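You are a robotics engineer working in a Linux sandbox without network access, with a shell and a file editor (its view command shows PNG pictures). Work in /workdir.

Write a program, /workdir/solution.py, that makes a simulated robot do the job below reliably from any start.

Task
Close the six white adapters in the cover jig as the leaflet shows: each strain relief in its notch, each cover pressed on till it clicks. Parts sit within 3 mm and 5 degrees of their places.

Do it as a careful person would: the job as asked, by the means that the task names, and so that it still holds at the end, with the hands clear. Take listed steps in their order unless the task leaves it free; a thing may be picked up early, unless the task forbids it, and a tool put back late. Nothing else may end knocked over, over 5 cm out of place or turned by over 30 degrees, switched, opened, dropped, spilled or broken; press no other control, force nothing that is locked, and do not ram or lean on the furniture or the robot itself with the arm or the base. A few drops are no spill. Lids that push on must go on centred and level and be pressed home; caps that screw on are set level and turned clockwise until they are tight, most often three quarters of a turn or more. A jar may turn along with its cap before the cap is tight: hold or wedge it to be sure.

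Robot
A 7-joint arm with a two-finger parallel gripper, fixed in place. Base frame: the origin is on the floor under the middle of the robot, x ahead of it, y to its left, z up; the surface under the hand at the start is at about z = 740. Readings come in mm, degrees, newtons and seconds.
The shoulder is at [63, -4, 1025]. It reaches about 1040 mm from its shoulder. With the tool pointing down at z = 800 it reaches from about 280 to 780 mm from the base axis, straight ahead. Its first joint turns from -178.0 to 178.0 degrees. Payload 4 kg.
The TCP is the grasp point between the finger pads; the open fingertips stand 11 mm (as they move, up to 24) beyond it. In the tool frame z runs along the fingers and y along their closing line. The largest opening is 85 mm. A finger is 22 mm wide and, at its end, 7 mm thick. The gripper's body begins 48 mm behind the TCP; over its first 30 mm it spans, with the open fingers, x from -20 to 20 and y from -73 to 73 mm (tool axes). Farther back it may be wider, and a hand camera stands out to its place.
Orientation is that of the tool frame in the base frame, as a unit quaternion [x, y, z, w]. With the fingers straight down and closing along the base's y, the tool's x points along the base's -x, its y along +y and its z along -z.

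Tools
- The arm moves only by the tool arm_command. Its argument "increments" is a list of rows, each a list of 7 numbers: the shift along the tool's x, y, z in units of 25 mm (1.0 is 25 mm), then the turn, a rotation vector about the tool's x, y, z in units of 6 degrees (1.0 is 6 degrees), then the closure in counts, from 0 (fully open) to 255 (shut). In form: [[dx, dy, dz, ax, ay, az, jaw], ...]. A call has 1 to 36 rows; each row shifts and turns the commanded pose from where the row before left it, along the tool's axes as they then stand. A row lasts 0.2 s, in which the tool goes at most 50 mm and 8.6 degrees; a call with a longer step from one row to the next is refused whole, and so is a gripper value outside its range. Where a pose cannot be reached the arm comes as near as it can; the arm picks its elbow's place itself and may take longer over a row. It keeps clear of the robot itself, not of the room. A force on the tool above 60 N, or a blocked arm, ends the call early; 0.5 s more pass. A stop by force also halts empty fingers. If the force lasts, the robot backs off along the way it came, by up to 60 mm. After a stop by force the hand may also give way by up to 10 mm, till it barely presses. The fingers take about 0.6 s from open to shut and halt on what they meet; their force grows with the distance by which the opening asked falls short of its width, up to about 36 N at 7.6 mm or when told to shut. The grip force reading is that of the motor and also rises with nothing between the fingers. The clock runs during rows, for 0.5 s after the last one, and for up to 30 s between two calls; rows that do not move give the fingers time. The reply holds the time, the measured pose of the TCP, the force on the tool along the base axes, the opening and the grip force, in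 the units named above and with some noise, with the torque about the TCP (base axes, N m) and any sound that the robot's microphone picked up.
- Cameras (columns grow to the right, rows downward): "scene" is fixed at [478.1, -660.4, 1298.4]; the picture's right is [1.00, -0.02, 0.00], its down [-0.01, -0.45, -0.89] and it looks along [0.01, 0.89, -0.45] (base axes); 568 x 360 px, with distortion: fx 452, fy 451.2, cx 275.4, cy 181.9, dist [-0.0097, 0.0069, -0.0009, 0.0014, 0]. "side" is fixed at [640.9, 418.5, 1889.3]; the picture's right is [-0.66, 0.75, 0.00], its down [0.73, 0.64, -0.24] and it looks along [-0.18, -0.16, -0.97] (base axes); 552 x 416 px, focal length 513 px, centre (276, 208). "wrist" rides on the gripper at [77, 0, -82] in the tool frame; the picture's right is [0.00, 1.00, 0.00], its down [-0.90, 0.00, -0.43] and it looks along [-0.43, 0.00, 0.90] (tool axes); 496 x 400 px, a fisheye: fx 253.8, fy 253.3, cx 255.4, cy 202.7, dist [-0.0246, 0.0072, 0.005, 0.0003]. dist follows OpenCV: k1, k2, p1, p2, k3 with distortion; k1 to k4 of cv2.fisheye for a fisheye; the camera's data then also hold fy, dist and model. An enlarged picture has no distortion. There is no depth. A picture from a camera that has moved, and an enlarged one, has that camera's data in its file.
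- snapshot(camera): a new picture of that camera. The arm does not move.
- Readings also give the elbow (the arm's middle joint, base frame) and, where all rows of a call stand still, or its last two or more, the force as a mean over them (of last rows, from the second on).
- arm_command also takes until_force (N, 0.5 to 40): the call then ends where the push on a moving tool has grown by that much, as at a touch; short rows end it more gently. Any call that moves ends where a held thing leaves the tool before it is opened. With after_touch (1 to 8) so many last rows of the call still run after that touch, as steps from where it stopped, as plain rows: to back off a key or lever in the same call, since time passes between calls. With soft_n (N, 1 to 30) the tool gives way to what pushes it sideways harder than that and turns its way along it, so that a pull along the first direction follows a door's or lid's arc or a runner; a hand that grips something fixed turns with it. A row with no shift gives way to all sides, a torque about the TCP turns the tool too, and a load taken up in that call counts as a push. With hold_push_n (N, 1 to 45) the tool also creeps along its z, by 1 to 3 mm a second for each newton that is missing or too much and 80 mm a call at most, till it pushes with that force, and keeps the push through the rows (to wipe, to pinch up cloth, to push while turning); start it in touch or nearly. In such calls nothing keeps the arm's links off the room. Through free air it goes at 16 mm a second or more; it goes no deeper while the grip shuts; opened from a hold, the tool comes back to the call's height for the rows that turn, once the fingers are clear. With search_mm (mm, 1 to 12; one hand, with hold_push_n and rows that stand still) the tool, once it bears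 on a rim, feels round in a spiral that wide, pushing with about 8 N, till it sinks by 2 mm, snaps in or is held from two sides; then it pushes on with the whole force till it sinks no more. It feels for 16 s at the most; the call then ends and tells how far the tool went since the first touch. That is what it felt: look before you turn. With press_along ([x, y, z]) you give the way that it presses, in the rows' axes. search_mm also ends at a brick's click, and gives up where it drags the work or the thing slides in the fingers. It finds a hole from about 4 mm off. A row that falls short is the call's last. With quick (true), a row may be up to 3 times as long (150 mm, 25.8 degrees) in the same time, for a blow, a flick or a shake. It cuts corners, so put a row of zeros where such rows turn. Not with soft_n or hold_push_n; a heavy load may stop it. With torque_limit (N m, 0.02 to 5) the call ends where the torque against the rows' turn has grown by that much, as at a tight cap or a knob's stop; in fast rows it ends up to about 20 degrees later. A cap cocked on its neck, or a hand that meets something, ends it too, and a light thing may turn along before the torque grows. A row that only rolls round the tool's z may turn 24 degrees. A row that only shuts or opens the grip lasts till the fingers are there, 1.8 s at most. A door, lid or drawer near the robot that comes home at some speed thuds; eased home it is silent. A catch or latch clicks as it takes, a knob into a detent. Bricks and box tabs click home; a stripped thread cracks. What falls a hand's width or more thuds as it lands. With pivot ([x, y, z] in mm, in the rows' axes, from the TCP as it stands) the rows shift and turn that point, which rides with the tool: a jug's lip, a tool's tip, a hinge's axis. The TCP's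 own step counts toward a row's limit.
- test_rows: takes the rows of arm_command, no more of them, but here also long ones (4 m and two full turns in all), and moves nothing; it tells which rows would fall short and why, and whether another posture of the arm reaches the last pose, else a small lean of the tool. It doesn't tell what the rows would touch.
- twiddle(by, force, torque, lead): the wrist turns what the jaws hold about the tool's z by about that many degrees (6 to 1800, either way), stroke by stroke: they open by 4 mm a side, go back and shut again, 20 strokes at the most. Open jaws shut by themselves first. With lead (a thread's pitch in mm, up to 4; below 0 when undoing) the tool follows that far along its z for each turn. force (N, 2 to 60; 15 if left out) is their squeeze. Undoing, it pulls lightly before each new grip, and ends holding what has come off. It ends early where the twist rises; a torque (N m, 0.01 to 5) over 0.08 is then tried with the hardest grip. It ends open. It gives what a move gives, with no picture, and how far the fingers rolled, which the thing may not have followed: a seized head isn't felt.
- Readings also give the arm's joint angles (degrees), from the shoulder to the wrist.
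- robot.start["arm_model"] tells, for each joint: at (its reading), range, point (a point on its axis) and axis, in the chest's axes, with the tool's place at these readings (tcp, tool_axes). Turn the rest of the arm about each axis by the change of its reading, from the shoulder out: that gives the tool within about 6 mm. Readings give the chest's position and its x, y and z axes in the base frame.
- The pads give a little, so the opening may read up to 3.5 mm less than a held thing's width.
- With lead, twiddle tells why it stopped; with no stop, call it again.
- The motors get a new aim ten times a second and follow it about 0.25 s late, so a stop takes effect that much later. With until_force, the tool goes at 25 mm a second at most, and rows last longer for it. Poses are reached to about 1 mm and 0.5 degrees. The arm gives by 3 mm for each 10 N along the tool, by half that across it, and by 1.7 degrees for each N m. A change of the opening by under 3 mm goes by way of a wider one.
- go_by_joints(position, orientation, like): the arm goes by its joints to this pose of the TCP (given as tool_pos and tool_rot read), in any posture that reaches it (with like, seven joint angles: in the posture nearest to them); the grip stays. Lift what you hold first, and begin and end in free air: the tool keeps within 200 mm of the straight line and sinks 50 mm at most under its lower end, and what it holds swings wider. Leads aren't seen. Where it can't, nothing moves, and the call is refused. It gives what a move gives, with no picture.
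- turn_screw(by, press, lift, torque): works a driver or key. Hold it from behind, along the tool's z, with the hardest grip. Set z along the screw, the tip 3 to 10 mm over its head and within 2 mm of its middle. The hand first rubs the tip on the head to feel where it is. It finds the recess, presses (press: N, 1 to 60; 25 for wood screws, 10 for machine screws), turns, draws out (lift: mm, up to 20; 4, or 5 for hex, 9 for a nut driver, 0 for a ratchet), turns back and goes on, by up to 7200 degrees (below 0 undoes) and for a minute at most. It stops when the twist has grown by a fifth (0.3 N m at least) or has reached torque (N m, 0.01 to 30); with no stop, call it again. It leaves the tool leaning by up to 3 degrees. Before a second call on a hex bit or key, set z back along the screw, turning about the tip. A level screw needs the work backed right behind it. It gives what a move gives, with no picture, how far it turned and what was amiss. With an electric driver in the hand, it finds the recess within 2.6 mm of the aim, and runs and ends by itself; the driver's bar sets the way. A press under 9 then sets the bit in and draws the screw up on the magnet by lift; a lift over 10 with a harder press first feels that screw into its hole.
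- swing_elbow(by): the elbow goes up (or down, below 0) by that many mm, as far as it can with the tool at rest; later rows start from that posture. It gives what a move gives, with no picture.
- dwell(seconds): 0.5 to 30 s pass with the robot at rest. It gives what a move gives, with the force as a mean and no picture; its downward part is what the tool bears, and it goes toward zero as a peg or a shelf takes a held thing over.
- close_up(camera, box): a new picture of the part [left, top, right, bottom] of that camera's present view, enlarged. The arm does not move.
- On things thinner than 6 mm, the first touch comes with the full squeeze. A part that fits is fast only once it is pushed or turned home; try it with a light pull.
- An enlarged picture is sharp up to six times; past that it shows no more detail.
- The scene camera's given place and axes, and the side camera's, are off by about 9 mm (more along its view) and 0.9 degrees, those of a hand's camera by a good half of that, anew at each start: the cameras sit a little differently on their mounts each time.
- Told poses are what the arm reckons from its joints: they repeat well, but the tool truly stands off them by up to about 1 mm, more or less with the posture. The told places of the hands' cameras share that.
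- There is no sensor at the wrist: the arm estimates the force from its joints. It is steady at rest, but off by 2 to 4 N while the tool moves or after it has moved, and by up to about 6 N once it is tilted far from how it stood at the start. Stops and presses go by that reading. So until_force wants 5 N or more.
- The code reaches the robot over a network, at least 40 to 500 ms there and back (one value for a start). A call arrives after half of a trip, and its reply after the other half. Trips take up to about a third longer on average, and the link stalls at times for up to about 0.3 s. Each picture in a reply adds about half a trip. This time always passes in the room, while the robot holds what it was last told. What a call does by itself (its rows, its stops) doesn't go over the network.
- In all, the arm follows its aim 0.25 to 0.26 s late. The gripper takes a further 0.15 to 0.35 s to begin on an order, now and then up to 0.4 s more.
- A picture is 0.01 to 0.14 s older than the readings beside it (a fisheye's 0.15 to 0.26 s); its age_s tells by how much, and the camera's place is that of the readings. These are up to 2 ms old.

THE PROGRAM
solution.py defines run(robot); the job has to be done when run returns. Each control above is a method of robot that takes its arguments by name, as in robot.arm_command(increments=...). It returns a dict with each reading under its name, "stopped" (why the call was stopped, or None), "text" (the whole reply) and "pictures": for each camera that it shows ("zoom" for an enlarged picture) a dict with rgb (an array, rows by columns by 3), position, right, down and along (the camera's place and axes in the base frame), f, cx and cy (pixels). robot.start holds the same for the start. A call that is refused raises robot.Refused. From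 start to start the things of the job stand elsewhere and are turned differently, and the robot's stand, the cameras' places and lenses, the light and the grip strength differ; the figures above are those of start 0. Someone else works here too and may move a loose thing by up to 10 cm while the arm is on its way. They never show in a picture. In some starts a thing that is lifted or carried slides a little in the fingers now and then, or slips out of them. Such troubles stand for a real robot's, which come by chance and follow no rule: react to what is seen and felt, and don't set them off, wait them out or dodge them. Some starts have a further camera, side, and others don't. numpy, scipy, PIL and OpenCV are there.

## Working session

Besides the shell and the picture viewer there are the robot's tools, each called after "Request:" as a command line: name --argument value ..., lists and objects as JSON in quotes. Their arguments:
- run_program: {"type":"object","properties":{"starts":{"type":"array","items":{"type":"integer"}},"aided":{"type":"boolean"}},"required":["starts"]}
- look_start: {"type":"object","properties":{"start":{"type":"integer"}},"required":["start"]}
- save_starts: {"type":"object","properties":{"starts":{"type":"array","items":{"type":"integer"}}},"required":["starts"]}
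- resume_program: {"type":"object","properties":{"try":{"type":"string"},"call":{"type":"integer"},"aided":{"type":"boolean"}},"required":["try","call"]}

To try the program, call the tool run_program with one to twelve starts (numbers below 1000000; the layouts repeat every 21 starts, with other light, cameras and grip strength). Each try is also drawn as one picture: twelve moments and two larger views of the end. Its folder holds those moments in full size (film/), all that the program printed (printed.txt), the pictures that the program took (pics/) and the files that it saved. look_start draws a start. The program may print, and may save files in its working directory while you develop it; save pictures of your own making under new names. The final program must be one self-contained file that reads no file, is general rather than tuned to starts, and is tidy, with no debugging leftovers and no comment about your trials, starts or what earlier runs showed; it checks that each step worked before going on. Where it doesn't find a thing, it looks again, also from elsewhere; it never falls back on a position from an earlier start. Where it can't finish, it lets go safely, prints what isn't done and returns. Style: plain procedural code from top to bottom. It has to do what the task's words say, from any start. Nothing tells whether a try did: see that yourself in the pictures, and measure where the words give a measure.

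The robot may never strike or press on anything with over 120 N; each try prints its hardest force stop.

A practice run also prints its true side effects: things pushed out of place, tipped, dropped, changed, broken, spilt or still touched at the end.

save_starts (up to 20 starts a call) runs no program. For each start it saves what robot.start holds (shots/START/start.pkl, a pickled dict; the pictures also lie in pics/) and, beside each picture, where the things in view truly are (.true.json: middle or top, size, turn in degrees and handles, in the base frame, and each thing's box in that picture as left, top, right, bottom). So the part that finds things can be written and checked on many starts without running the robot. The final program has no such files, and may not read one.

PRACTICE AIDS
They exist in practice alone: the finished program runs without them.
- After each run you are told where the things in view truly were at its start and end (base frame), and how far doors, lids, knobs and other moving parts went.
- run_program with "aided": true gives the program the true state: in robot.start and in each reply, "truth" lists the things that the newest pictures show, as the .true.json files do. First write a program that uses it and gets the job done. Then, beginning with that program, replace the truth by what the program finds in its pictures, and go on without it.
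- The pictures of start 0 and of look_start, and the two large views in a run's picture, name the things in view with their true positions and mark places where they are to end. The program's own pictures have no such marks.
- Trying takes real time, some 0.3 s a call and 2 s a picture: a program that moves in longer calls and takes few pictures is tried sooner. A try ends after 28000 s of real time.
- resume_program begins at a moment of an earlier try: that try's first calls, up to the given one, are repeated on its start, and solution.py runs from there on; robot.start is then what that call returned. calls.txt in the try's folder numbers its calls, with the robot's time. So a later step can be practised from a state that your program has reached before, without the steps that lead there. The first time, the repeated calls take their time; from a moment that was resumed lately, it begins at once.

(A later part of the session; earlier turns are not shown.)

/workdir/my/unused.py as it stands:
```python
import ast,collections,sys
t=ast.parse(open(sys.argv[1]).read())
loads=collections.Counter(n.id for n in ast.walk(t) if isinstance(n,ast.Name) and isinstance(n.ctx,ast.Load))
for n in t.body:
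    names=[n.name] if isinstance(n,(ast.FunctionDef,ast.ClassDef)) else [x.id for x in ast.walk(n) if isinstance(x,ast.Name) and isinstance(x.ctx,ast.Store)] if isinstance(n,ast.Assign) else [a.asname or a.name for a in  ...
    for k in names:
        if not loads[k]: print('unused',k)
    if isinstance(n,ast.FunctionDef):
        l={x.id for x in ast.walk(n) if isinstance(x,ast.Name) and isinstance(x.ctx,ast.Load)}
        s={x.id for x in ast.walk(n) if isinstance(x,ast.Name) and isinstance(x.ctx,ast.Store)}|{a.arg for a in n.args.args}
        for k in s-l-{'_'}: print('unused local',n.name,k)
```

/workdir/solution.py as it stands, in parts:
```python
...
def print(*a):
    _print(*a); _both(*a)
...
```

```bash
cd /workdir; sed -n 940,1400p src/main.py
```

```text
    for corners, turn in itertools.product(dark_patches(view), range(4)):
        solutions = cv2.solvePnPGeneric(label, np.roll(corners, turn, 0), lens, None, flags=cv2.SOLVEPNP_IPPE)
        for spin, shift in zip(*solutions[1:3]):
            if np.isfinite(spin).all():
                guess = join(camera(view), pose_from(shift[:, 0], cv2.Rodrigues(spin)[0]))
                if lean(guess) < 70 and TABLE - 10 < guess[2] < 85:
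                    guesses.append((likeness(sample(image, project(view, placed(guess, top))), template)[0, 0], guess))
    return [guess for score, guess in sorted(guesses, key=lambda item: -item[0]) if score > 0.4]


def covers_round_jig():
    """The covers on the jig, against it and close by."""
    covers, label = [], (np.mean(LABEL[:2]), 0, 0)
    for y in np.array([230, 75, -75, -230]) * (1 if hand()[1] > 0 else -1):
        travel(make(-60, y, 180, 0, 20))
        view = close_up(make(0, y), 170)
        for guess in label_guesses(view):
            if all(apart(placed(guess, label), placed(other, label)) > 30 for other in covers):
                cover = fit_label(view, guess, 6)
                cover = None if cover is None else measure_cover(cover)
                if cover is not None:
                    covers.append(cover)
    return covers


def survey(side):
    """Look for loose covers left (1) or right (-1) of the jig, or round the jig itself (0)."""
    state["jaw"] = JAW_OPEN
    covers = []
    for cover in covers_beside(side) if side else covers_round_jig():
        index = min(range(6), key=lambda index: apart(state["adapters"][index], cover))
        adapter = state["adapters"][index]
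        if index not in state["closed"] or np.linalg.norm((join(adapter, COVER_SEAT) - cover)[:3]) > 12:
            covers.append(cover)
        elif apart(adapter, cover) > 1.2:
            # A closed adapter that was knocked aside in its nest.
            state["adapters"][index] = make(*cover[:2], adapter[2], cover[3])
    elsewhere = [old for old in state["loose covers"] if all(apart(old, new) > 45 for new in covers)
                 and (side != 0 if is_stray(old) else apart(old, (0, 380 * side)) > 280)]
    state["loose covers"] = elsewhere + covers
    return covers


# ---------------------------------------------------------------- bringing covers within reach

def cover_grasp(heading=0, offset=0, tilt=0):
    """A hand pose in a cover's frame, with the fingertips just over the cover's lower edge."""
    tip, angle = tip_reach(COVER_WIDTH), np.radians(tilt)
    height = 4.5 - COVER_HEIGHT + tip * np.cos(angle) + 11 * np.sin(angle)
    return join(make(heading=heading), make(offset - (tip - 10) * np.sin(angle), 0, height, 0, tilt))


@functools.cache
def grasp_kinds(stray):
    """The efforts of all grasps, the grasps, and how far each is skewed, as a turn of the cover.

    A stray cover leaves the fingers little room, so it may also be taken near an end, high up or a little rolled.
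    """
    if stray:
        choices = (0, 180), (0, -15, 15, -30, 30, -42, 42), TILTS, (0,), (0, -10, 10), (0, 5.5)
    else:
        choices = (0, 180), (0, -15, 15, -30), TILTS, (0, -21, 21), (0,), (0,)
    kinds = np.array(list(itertools.product(*choices)))
    skews, grasps = [], []
    for heading, offset, tilt, skew, roll, lift in kinds:
        pivot = make(offset if heading == 0 else -offset, 0, -COVER_HEIGHT / 2)
        skews.append(join(pivot + make(heading=skew, roll=roll), -pivot))
        grasps.append(join(skews[-1], raised(cover_grasp(heading, offset, tilt), lift)))
    return np.abs(kinds) @ [0.02, 0.4, 1, 1.6, 1.5, 2], np.array(grasps), np.array(skews)


def outline(cover):
    points = np.array([(x, y, 3 - COVER_HEIGHT) for x in (-52, -26, 0, 26, 52) for y in (-29, 29)])
    return cover[..., None, :3] + points @ np.swapaxes(axes(cover), -1, -2)


def rank_grasps(cover, others):
    """(effort, grasp, whether it is skewed) for the grasps of a cover that will do, easiest first.

    Only the one with no effort, upright and with the camera at the label's end, serves to fit the cover.
    A skewed one does not hold well, and only serves to turn it.
    """
    efforts, grasps, skews = grasp_kinds(is_stray(cover))
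    balls = hand_balls(STRAY_OPENING) - [0, 0, 0, 3] if is_stray(cover) else hand_balls(COVER_OPENING)
    boxes, skewed = obstacles(others), np.abs(skews[:, 3]) > 1
    poses, above = join(cover, grasps), join(cover, raised(grasps, 30))
    above[:, 2] = np.maximum(above[:, 2], CARRY_HEIGHT)
    usable = np.flatnonzero(~skewed | (distance_to(boxes, outline(join(cover, skews))).min(1) > 2))
    for stage in (poses, above):
        usable = usable[slack(stage[usable], balls, boxes) >= 0] if len(usable) else usable
    return [(efforts[index], grasps[index], skewed[index]) for index in sorted(usable, key=efforts.item)]


def reach_round(cover, grasp):
    """Put the open fingers round a cover, after a last look from above it. Returns where the cover lies."""
    state["jaw"] = JAW_STRAY if is_stray(cover) else JAW_COVER
    above = join(cover, raised(grasp, 55))
    travel(at_height(above, max(above[2], CARRY_HEIGHT)))
    seen = measure_cover(cover)
    if seen is None or apart(seen, cover) > 8 or abs(wrap(seen[3] - cover[3])) > 8:
        raise Setback("a cover is no longer where it was")
    go([join(seen, raised(grasp, 30))], 20.0)
    for height in (12, 0):
        go([join(seen, raised(grasp, height))], 4.0, force=9)
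    if np.linalg.norm(hand()[:3] - join(seen, grasp)[:3]) > 3.5:
        raise Setback("a finger met something on its way down to a cover")
    return seen


def pick_cover(cover, grasp):
    """Take a cover. Returns its pose in the hand."""
    seen = reach_round(cover, grasp)
    held = within(hand(), seen) * CLAMPED
    state["taken"] = hand(), held
    grip(JAW_SHUT)
    if abs(state["opening"] - COVER_WIDTH) > 2.5:
        grip(JAW_COVER)
        raise Setback("the fingers did not close squarely on a cover")
    state["loose covers"] = [other for other in state["loose covers"] if other is not cover]
    return held


def turn_cover(cover, grasp):
    """Turn a cover a little where it lies, by shutting the fingers on it askew."""
    reach_round(cover, grasp)
    grip(JAW_SHUT)
    grip(JAW_COVER)
    rise()


def free_spot(cover, grasp, others):
    """A bare place on the table to which this grasp can bring the cover, the handier the better."""
    cells = state["table cells"]
    own = distance_to(obstacles([cover])[-1:], cells + [0, 0, 5]) < 16
    bare = (state["bare table"] | own) & (distance_to(obstacles(others), cells + [0, 0, 5]) > 0)
    room = cv2.distanceTransform(np.pad(bare, 1).astype(np.uint8), cv2.DIST_L2, 5)[1:-1, 1:-1] * 4.0
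    places = cells[::5, ::5][room[::5, ::5] > 72]
    spots = np.array([make(x, y, TABLE + COVER_HEIGHT, heading) for x, y, _ in places for heading in range(0, 360, 20)])
    if not len(spots):
        return None
    balls, boxes = hand_balls(COVER_OPENING), obstacles(others)
    spots = spots[slack(join(spots, grasp), balls, boxes) >= 0]
    if not len(spots):
        return None
    upright = slack(join(spots, cover_grasp()), balls, boxes)
    cost = (30 * np.maximum(12 - upright, 0) + np.linalg.norm(spots[:, :2] - cover[:2], axis=1)
            + 0.5 * np.abs(wrap(spots[:, 3] - cover[3])))
    for spot in spots[np.argsort(cost)[:400]]:
        if route(raised(join(cover, grasp), 45), join(spot, grasp), others, COVER_WIDTH, inverse(grasp))[1] >= 0:
            return spot
    return None


def shift_cover(cover, grasp, spot):
    held = pick_cover(cover, grasp)
    if is_stray(cover):
        go([raised(hand(), 45)], 4.0, force=12)
    goal = join(spot, inverse(held))
    travel(at_height(goal, max(goal[2] + 40, CARRY_HEIGHT)), held)
    go([raised(goal, 15)], 15.0)
    press(goal, 6, 2.0)
    grip(JAW_COVER)
    state["loose covers"].append(spot)
    go([raised(hand(), 55)], 20.0)


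def slides(cover):
    """The ways a finger can slide a cover: the cover's poses, and the places touched with their inward headings.

    Pushed off its middle, a cover turns as it goes.
    """
    for heading, share, length in itertools.product(
            (0, 90, 180, 270), (0, -0.4, 0.4, -0.78, 0.78), (15, 30, 50, 70, 95)):
        depth, half = np.roll([COVER_LENGTH / 2, COVER_WIDTH / 2], heading // 90)
        touch = join(make(heading=heading), make(-depth, share * half))
        bend = -share * half / COVER_SPREAD ** 2
        step = length / 6 / (1 + (bend * COVER_SPREAD) ** 2)
        stride = join(make(heading=heading), make(step, step ** 2 * bend / 2, 0, np.degrees(step * bend) - heading))
        poses = np.array(list(itertools.accumulate([cover] + [stride] * 6, join)))
        yield poses, join(poses, touch), length


def finger_strokes(touches, turns):
    """For each turn of the hand, the poses at which its shut fingers meet the touches, after one just short of them."""
    matrix = axes(turns)
    corners = [(x, y, -tip_reach(0)) for x in (-11, 11) for y in (-7, 7)] @ matrix.transpose(0, 2, 1)
    height = TABLE + 3.5 - corners[..., 2].min(1)
    up = matrix[:, None, :, 2] / matrix[:, None, 2:, 2]
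    at_top = corners + up * (TABLE + COVER_HEIGHT - height[:, None, None] - corners[..., 2:])
    edges = np.concatenate([corners, at_top], 1)[..., :2]
    touches = np.vstack([join(touches[0], make(-10)), touches])
    inward = axes(touches)[:, :2, 0]
    depths = edges @ inward.T
    weights = np.exp(depths[..., len(touches) // 2] / 2)
    leading = (weights[..., None] * edges).sum(1) / weights.sum(1)[:, None]
    strokes = np.repeat(turns[:, None], len(touches), 1)
    strokes[..., :2] = touches[:, :2] - leading[:, None] + (leading @ inward.T - depths.max(1))[..., None] * inward
    strokes[..., 2] = height[:, None]
    return strokes


def awkwardness(cover, others):
    """The effort of the easiest grasp; with none, how far off, crosswise and near the leaflet the cover lies."""
    for effort, _, _ in rank_grasps(cover, others):
        return effort
    crosswise = abs(wrap(2 * (cover[3] - azimuth(cover)))) / 2
    gap = distance_to(obstacles()[-1:], outline(cover)).min()
    return 100 + max(apart(cover, shoulder()) - 750, 0) + crosswise + 2 * max(70 - gap, 0)


def plan_nudge(cover, others):
    """Hand poses that slide a cover to where it is easier to take, or None."""
    balls, boxes = hand_balls(0.0), obstacles(others)
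    present, options = awkwardness(cover, others), []
    for poses, touches, length in slides(cover):
        gaps = distance_to(boxes, outline(poses)).min(1)
        if gaps.min() >= min(4, gaps[0] - 2) and on_table(poses[-1]):
            options.append((awkwardness(poses[-1], others) + 0.1 * length, touches))
    turns = np.array([make(0, 0, 0, *turn) for turn in itertools.product(
        range(0, 360, 15), (-30, -22, -12, 0, 12, 22, 30, 37, 43, 48), (-28, -14, 0, 14, 28))])
    least, best = present - 5, None
    for effort, touches in sorted(options, key=lambda option: option[0]):
        if effort >= least:
            break
        strokes = finger_strokes(touches, turns)
        for moment in (0, -1):
            strokes = strokes[slack(strokes[:, moment], balls, boxes) >= 0] if len(strokes) else strokes
        heading, tilt, roll = strokes[:, 0, 3:].T
        strain = 0.1 * np.abs(wrap(2 * (heading - touches[3, 3]))) + np.maximum(0.5 * tilt, -tilt) + np.abs(roll)
        for index in np.argsort(strain)[:40]:
            stroke, above = strokes[index], raised(strokes[index, [0, -1]], 55)
            if best is not None and effort + strain[index] >= least:
                break
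            if slack(np.vstack([stroke, above]), balls, boxes).min() >= 0 and all(
                    route(hand(), pose, others, 0.0)[1] >= 0 for pose in above):
                least, best = min(least, effort + strain[index]), stroke
    return best


def on_table(cover):
    """Whether the cover's middle is well inside the part of the table that was seen."""
    cells = state["table cells"][state["bare table"]]
    hull = cv2.convexHull(cells[:, :2].astype(np.float32))
    return len(cells) > 2 and cv2.pointPolygonTest(hull, (float(cover[0]), float(cover[1])), True) > 45


def nudge_cover(cover, stroke):
    grip(JAW_SHUT)
    travel(raised(stroke[0], 55))
    seen = measure_cover(cover)
    if seen is not None and apart(seen, cover) > 6:
        raise Setback("a cover is no longer where it was")
    sink(stroke[0], (25, 0))
    move(stroke[1:], 4.0, force=10)
    go([hand() + (stroke[0] - stroke[1]) / 2], 4.0)
    go([raised(hand(), 55)], 20.0)


# ---------------------------------------------------------------- fitting covers

def put_cover_on(held, index):
    """Bring the held cover over its adapter, see how it sits in the fingers and press it on."""
    seat = join(state["adapters"][index], COVER_SEAT)
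    travel(raised(join(seat, inverse(held)), 37), held)
    for heights in ((24, 17), (9,), ()):
        cover = measure_cover(join(hand(), held), 18, 0, (0, -5, -10)) if holding() else None
        if cover is None:
            raise Setback("a cover slipped in the fingers")
        held = within(hand(), cover)
        goal = join(seat, inverse(held))
        sink(goal, heights)
    state["reliefs fitted"].discard(index)
    if press(goal, 8) < 4 and index not in state["closed"]:
        press(goal, 22, 1.0)
    grip(JAW_COVER)
    rise()


def cover_height(index):
    """How far the cover on this adapter stands over its seat; None if none sits there rightly."""
    seat = join(state["adapters"][index], COVER_SEAT)
    state["jaw"] = JAW_COVER
    travel(camera_over(join(seat, make(35)), 185))
    cover = measure_cover(seat, heights=(0, 8))
    return None if cover is None or on_adapter(cover) != index else cover[2] - seat[2]


def press_cover(index):
    """Press on the middle of a cover with shut fingertips."""
    goal = join(state["adapters"][index], COVER_SEAT + make(z=tip_reach(0)))
    grip(JAW_SHUT)
    travel(raised(goal, 25))
    press(goal, 25)
    rise()


def confirm_cover(index):
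    """Press once more on a cover that hasn't clicked or stands proud. It has to be latched then."""
    height = cover_height(index)
    if height is not None and (height > 0.2 or index not in state["closed"]):
        press_cover(index)
        height = cover_height(index)
    if height is not None and height < -0.1:
        state["closed"].add(index)
    if index not in state["closed"]:
        raise Setback(f"the cover of adapter {index + 1} does not latch")
    if height is None:
        print(f"The cover of adapter {index + 1} has clicked, but was not seen in its place.")


def vacant_adapters():
    return state["reliefs fitted"] - state["closed"]


def work_on_cover(covers):
    """Do the next thing to the handiest of these covers: fit it, carry it nearer, turn it or slide it."""
    choices = [(cover, [other for other in state["loose covers"] if other is not cover]) for cover in covers]
    for cover, others in sorted(choices, key=lambda choice: awkwardness(*choice) + apart(choice[0], shoulder()) / 20):
        for effort, grasp, skewed in rank_grasps(cover, others)[:8]:
            if skewed:
                return turn_cover(cover, grasp)
            if effort == 0 and not is_stray(cover):
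                index = min(vacant_adapters(), key=lambda index: apart(state["adapters"][index], cover))
                measure_adapter(index)
                put_cover_on(pick_cover(cover, grasp), index)
                return confirm_cover(index)
            spot = free_spot(cover, grasp * CLAMPED, others)
            if spot is not None:
                return shift_cover(cover, grasp, spot)
        stroke = None if is_stray(cover) else plan_nudge(cover, others)
        if stroke is not None:
            return nudge_cover(cover, stroke)
    raise Setback("no cover can be taken as it lies")


def adapters_near(places):
    return {index for index, adapter in enumerate(state["adapters"]) for place in places if apart(adapter, place) < 110}


def clear_jig():
    """Lay any cover that lies loose on the jig back on the table, unless it latches where it is.

    The reliefs that it may have struck in falling have to be checked again.
    """
    state["reliefs fitted"] -= adapters_near([hand()])
    for _ in range(3):
        strays = [cover for cover in survey(0) if is_stray(cover)
                  and (on_adapter(cover) is None or attempt(confirm_cover, on_adapter(cover)) is None)]
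        if not strays:
            return
        state["reliefs fitted"] -= adapters_near(strays)
        attempt(work_on_cover, strays)


# ---------------------------------------------------------------- the job

def attempt(step, *arguments):
    """Run a step; after a setback free the hand and return None."""
    troubles = (Setback, state["robot"].Refused, ValueError, cv2.error)
    try:
        result = step(*arguments)
        return False if result is None else result
    except troubles as setback:
        print("Setback:", setback)
    try:
        let_go()
    except troubles as setback:
        print("Setback:", setback)
    return None


def fit_all_reliefs():
    blocked = adapters_near([cover for cover in state["loose covers"] if is_stray(cover)])
    for index in list(range(6)) * 3:
        if index not in state["reliefs fitted"] | state["closed"] | blocked and state["relief tries"][index] < 8:
            attempt(fit_relief, index)


def fit_all_covers():
    for side in (1, -1, 0):
        setbacks = 0
        for _ in range(18):
            covers = attempt(survey, side) if vacant_adapters() and setbacks < 3 else None
            if not covers:
                break
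            if attempt(work_on_cover, covers) is None:
                setbacks += 1
                attempt(clear_jig)
                fit_all_reliefs()


def inspect_adapter(index):
    """See that a closed adapter's relief is square and its cover is down."""
    error = straighten_relief(index, 3.3)
    confirm_cover(index)
    if sits_rightly(error, 4.3):
        state["finished"].add(index)


def begin(robot):
    cells = grid(320, 680, 4.0) + [0, 0, TABLE]
    state.update({"robot": robot, "jig": make(), "hand": make(), "mount": make(), "jaw": JAW_OPEN, "wall": 280.0,
                  "leaflet": make(90, 0, TABLE, 0, -LEAFLET_LEAN), "leaflet width": LEAFLET_WIDTH + 100,
                  "table cells": cells, "bare table": np.zeros(cells.shape[:2], bool), "adapters": [],
                  "loose covers": [], "relief tries": [0] * 6, "reliefs fitted": set(), "closed": set(),
                  "finished": set()})
    note(robot.start)
    state["wrist"] = view_of(robot.start["pictures"]["wrist"])
    state["eye"] = within(state["hand"], state["wrist"]["told"])


def run(robot):
    begin(robot)
    if any(attempt(survey_jig) is not None for _ in range(3)):
        for _ in range(3):
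            fit_all_reliefs()
            fit_all_covers()
            for index in sorted(state["closed"] - state["finished"]):
                attempt(inspect_adapter, index)
            if len(state["closed"]) < 6:
                attempt(clear_jig)
        attempt(travel, make(-120, 0, 200))
    for index in range(6):
        if index not in state["closed"]:
            print(f"Not done: adapter {index + 1} is not closed.")
        elif index not in state["finished"]:
            print(f"Not done: the strain relief of adapter {index + 1} was not seen square in its notch.")
    print(f"{len(state['closed'])} of 6 adapters are closed.")
```

```bash
cd /workdir; grep -vE '^@ (call|mv)' runs/044_start145/printed.txt | cut -c1-230 | sed -n 1,400p | grep -nE 'survey|Setb|DROP|shift|nudge|turn|put_cover|covers|work_on' | cut -c1-260 | tail -90; ls runs/044_start145 | head; 
```

```text
139:survey (0) -> ([169.51 293.74 10.01 -92.13 0.08 -0.3], [1.11 150.29 37.83 -9.25 0.08 -24.03], [-27.81 -373.89 10.07 -98.09 0.21 -0.1])
140:Setback: no cover can be taken as it lies
141:== survey (0) t=418.5 call 258
146:covers_round_jig () -> ([-27.75 -373.78 10.42 -98.08 0.18 -0.02], [-3.44 215.12 36.25 0.09 0.07 -0.08], [1.3 150.85 37.91 -9.33 -0.35 -24.03], [169.9 294.03 9.69 -92.08 0.05 -0.16])
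147:survey (0) -> ([-27.75 -373.78 10.42 -98.08 0.18 -0.02], [1.3 150.85 37.91 -9.33 -0.35 -24.03], [169.9 294.03 9.69 -92.08 0.05 -0.16])
148:Setback: no cover can be taken as it lies
149:== survey (0) t=430.4 call 271
154:covers_round_jig () -> ([169.86 294.06 9.82 -91.98 -0.09 -0.13], [-3.63 214.52 36.96 0.22 -0.13 0.14], [1.25 150.59 38.05 -9.36 -0.22 -24.06], [-27.67 -373.77 10.51 -98.09 0.19 -0.2])
155:survey (0) -> ([169.86 294.06 9.82 -91.98 -0.09 -0.13], [1.25 150.59 38.05 -9.36 -0.22 -24.06], [-27.67 -373.77 10.51 -98.09 0.19 -0.2])
156:Setback: no cover can be taken as it lies
157:== survey (1) t=442.4 call 284
161:survey (1) -> ([169.87 293.44 9.29 -92.08 -0 0])
162:plan_nudge  -> [216.92 294.73 19.89 345 48 0 206.93 295.09 19.89 345 48 0 201.93 295.27]
163:== nudge_cover ([169.87 293.44 9.29 -92.08 -0 0], [216.92 294.73 19.89 345 48 0 206.93 295.09 19.89 345 48 0 201.93 295.27]) t=450.4 call 291
165:== survey (1) t=474.6 call 299
169:survey (1) -> ([149.99 293.39 9.66 -92.43 -0 0])
170:plan_nudge  -> [196.01 312.36 21.47 0 37 0 186.02 312.78 21.47 0 37 0 183.45 313.23]
171:== nudge_cover ([149.99 293.39 9.66 -92.43 -0 0], [196.01 312.36 21.47 0 37 0 186.02 312.78 21.47 0 37 0 183.45 313.23]) t=482.2 call 306
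173:== survey (1) t=505.4 call 314
177:survey (1) -> ([138.55 293.01 9.94 -87.72 -0 0], [1.11 149.7 37.48 -9.19 0.04 -24.03])
179:== shift_cover ([1.11 149.7 37.48 -9.19 0.04 -24.03], [40.67 -3.71 11.54 -1.4 7.88 10.1], [-20 340 11 0 0 0]) t=512.8 call 321
182:Setback: the hand did not get where it should (stopped in row 4: the force on the tool changed by as much as was asked; the commanded pose now lies on the row's line, as far along as the tool got)
183:== survey (0) t=524.8 call 327
188:covers_round_jig () -> ([138.66 293.4 9.71 -87.79 0.02 -0.28], [-3.72 214.22 36.55 0.22 0.2 -0.03], [1.04 150.22 37.95 -9.31 -0.11 -24.05], [-27.74 -373.74 10.38 -98.03 0.16 -0.06])
189:survey (0) -> ([138.66 293.4 9.71 -87.79 0.02 -0.28], [1.04 150.22 37.95 -9.31 -0.11 -24.05], [-27.74 -373.74 10.38 -98.03 0.16 -0.06])
190:Setback: no cover can be taken as it lies
191:== survey (0) t=537.1 call 340
196:covers_round_jig () -> ([-27.31 -374.11 9.99 -98.11 0.28 -0.13], [-3.43 214.66 36.57 0.25 -0.23 -0.17], [1.32 150.58 37.79 -9.33 -0.31 -24.02], [138.94 293.87 9.89 -87.74 -0.03 -0.11])
197:survey (0) -> ([-27.31 -374.11 9.99 -98.11 0.28 -0.13], [1.32 150.58 37.79 -9.33 -0.31 -24.02], [138.94 293.87 9.89 -87.74 -0.03 -0.11])
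198:Setback: no cover can be taken as it lies
199:== survey (0) t=549.1 call 353
204:covers_round_jig () -> ([138.9 293.86 9.7 -87.58 -0.19 -0.24], [-3.52 214.58 36.62 0.15 0.05 0.36], [1.34 150.56 37.61 -9.31 -0.13 -23.95], [-27.69 -373.81 10.22 -98.07 0.18 -0.26])
205:survey (0) -> ([138.9 293.86 9.7 -87.58 -0.19 -0.24], [1.34 150.56 37.61 -9.31 -0.13 -23.95], [-27.69 -373.81 10.22 -98.07 0.18 -0.26])
206:Setback: no cover can be taken as it lies
207:== survey (-1) t=561.0 call 366
212:survey (-1) -> ([-27.36 -373.56 10.23 -98.02 -0 0], [-141.45 -390.14 10.89 139.04 -0 0], [81.31 -409.82 9.91 117.89 -0 0])
214:== shift_cover ([-141.45 -390.14 10.89 139.04 -0 0], [0 0 5.02 180 -0 0], [-140 -400 11 100 0 0]) t=566.1 call 374
219:== survey (-1) t=590.1 call 385
224:survey (-1) -> ([-27.47 -373.38 10.01 -98.08 -0 0], [-141.82 -401.32 10.83 99.82 -0 0], [81.47 -409.65 9.78 117.91 -0 0])
230:== put_cover_on ([-0.19 0 -5.41 -0.21 -0.18 -0], 5) t=612.8 call 401
238:== survey (-1) t=631.2 call 413
242:survey (-1) -> ([-27.25 -373.32 9.57 -98.02 -0 0], [81.64 -409.89 9.77 117.9 -0 0])
248:== put_cover_on ([-0.09 0 -5.07 0.11 0.26 -0], 4) t=653.5 call 428
256:== survey (-1) t=672.1 call 440
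259:survey (-1) -> ([81.07 -409.94 9.96 117.91 -0 0])
261:== shift_cover ([81.07 -409.94 9.96 117.91 -0 0], [3.57 -0 7.72 180 22 0], [0 -360 11 120 0 0]) t=677.4 call 446
266:== survey (-1) t=701.2 call 457
269:survey (-1) -> ([-0.97 -361.36 9.65 120.11 -0 0])
275:@ DROP 5 call 476 from [  -3. -183.   75.   53.    0.    0.] closed [0, 4, 5] -> ['[  1. 148.  29.] yaw -9 tilt 24', '[  -3. -182.   46.] yaw 52 tilt 0']
276:Setback: test drop
277:== survey (0) t=738.1 call 478
282:covers_round_jig () -> ([-3.96 -183.06 55.54 52.26 -0.03 -0], [-3.44 214.98 36.68 0.33 -0.44 -0.25], [1.44 150.99 37.53 -9.32 -0.23 -23.94], [138.82 293.4 10.06 -87.73 0.06 -0.25])
283:survey (0) -> ([-3.96 -183.06 55.54 52.26 -0.03 -0], [1.44 150.99 37.53 -9.32 -0.23 -23.94], [138.82 293.4 10.06 -87.73 0.06 -0.25])
285:== shift_cover ([-3.96 -183.06 55.54 52.26 -0.03 -0], [0 0 5.02 0 -0 0], [-120 -340 11 60 0 0]) t=749.1 call 490
290:== survey (0) t=775.8 call 502
296:covers_round_jig () -> ([-4.15 -216.4 36.72 -0.2 -0.18 -0.43], [-3.27 -129.38 36.83 0.14 -0.4 -0.37], [-3.38 214.79 36.8 0.33 -0.42 -0.24], [1.51 150.92 37.69 -9.35 -0.09 -24.09], [138.73 293.61 9.85 -87.66 -0.05 -0.24])
297:survey (0) -> ([1.51 150.92 37.69 -9.35 -0.09 -24.09], [138.73 293.61 9.85 -87.66 -0.05 -0.24])
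298:Setback: no cover can be taken as it lies
299:== survey (0) t=790.1 call 516
305:covers_round_jig () -> ([138.76 293.79 10.2 -87.77 0.02 -0.29], [-3.65 214.6 36.76 0.17 0.4 0.35], [1.25 150.57 37.9 -9.33 -0.19 -23.99], [-4.18 -217.07 36.66 -0.19 -0.26 -0.03], [-3.54 -129.7 37.2 0.02 -0.35 0.31])
306:survey (0) -> ([138.76 293.79 10.2 -87.77 0.02 -0.29], [1.25 150.57 37.9 -9.33 -0.19 -23.99])
307:Setback: no cover can be taken as it lies
308:== survey (-1) t=802.4 call 530
311:survey (-1) -> ([-120.24 -339.4 10.22 59.55 -0 0])
317:== put_cover_on ([-0.09 0 -4.65 0.21 0.18 0], 3) t=822.8 call 544
337:== survey (0) t=873.9 call 580
344:covers_round_jig () -> ([-4.37 -216.36 36.37 -0.14 0.21 -0.14], [-3.48 -129.22 36.64 -0.06 -0.03 -0.21], [-3.72 -43.56 36.62 -0.27 0.18 -0.39], [-3.37 215.03 36.41 0.15 -0.12 -0.1], [1.32 150.75 37.93 -9.33 -0.25 -23.99], [138.77 
345:survey (0) -> ([1.32 150.75 37.93 -9.33 -0.25 -23.99], [138.77 293.66 9.73 -87.67 -0.08 -0.15])
346:Setback: no cover can be taken as it lies
347:== survey (0) t=887.7 call 595
354:covers_round_jig () -> ([138.66 293.67 9.77 -87.72 -0.01 -0.25], [-3.65 214.45 36.39 0.19 0.4 0.05], [1.19 150.42 37.69 -9.29 -0.15 -23.96], [-3.55 -43.6 36.71 -0.17 -0.04 0.09], [-4.27 -216.69 36.77 -0.11 -0.21 0.09], [-3.58 -129
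355:survey (0) -> ([138.66 293.67 9.77 -87.72 -0.01 -0.25], [1.19 150.42 37.69 -9.29 -0.15 -23.96])
356:Setback: no cover can be taken as it lies
357:== survey (0) t=900.4 call 610
364:covers_round_jig () -> ([-4.12 -216.2 36.45 -0.09 0.05 -0.16], [-3.37 -129.11 36.73 0.01 -0.13 -0.29], [-3.25 -43.22 36.32 -0.25 0.38 -0.3], [-3.27 214.89 36.49 0.07 0.14 -0.08], [1.47 150.68 38 -9.35 -0.28 -24.12], [138.72 293.55
365:survey (0) -> ([1.47 150.68 38 -9.35 -0.28 -24.12], [138.72 293.55 9.8 -87.68 -0.01 -0.16])
366:Setback: no cover can be taken as it lies
367:== survey (0) t=913.1 call 625
374:covers_round_jig () -> ([138.61 293.51 10.02 -87.71 -0.03 -0.38], [-3.56 214.38 36.17 0.2 0.57 -0.13], [1.27 150.38 37.67 -9.32 -0.2 -24.11], [-3.51 -43.62 36.93 -0.24 -0.15 0.13], [-4.34 -216.9 36.93 -0.02 -0.01 -0.01], [-3.65 -1
375:survey (0) -> ([138.61 293.51 10.02 -87.71 -0.03 -0.38], [1.27 150.38 37.67 -9.32 -0.2 -24.11])
376:Setback: no cover can be taken as it lies
377:== survey (0) t=925.8 call 640
384:covers_round_jig () -> ([-4.32 -216.19 36.51 -0.16 0.24 -0.4], [-3.55 -129.22 37.02 0.09 -0.33 -0.34], [-3.6 -43.14 36.67 -0.19 0.04 -0.12], [-3.3 215.3 36.21 0.11 -0.04 -0.08], [1.34 150.9 37.94 -9.33 -0.36 -23.98], [138.7 293.6 
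385:survey (0) -> ([1.34 150.9 37.94 -9.33 -0.36 -23.98], [138.7 293.6 10.18 -87.67 -0.02 -0.34])
386:Setback: no cover can be taken as it lies
387:== survey (0) t=938.5 call 655
394:covers_round_jig () -> ([138.81 293.6 9.86 -87.7 -0.06 -0.22], [-3.64 214.34 36.83 0.25 0.03 0.33], [1.17 150.37 37.95 -9.35 -0.18 -23.89], [-3.61 -43.75 36.43 -0.24 -0.19 -0.09], [-4.41 -216.45 36.94 -0.11 -0.06 0.23], [-3.65 -12
395:survey (0) -> ([138.81 293.6 9.86 -87.7 -0.06 -0.22], [1.17 150.37 37.95 -9.35 -0.18 -23.89])
397:== shift_cover ([1.17 150.37 37.95 -9.35 -0.18 -23.89], [40.67 -3.71 11.54 -1.4 7.88 10.1], [-20 340 11 0 0 0]) t=949.6 call 669
400:Setback: the fingers did not close squarely on a cover
calls.txt
film
film.png
log.pkl
moves.txt
pics
printed.txt
solution.py
```

```bash
cd /workdir; python3 my/unused.py src/main.py; awk 'length>120' src/main.py | wc -l; grep -niE 'start [0-9]|trial|debug|truth|open\(|pickle|TODO|earlier' src/main.py; cp src/main.py src/main_v7.py; cp src/main.py solution.py; python3 -c "import solution; print(solution.run)"; wc -l solution.py
```

```text
unused run
0
<function run at 0x7ff8b4d4f920>
1367 solution.py
```

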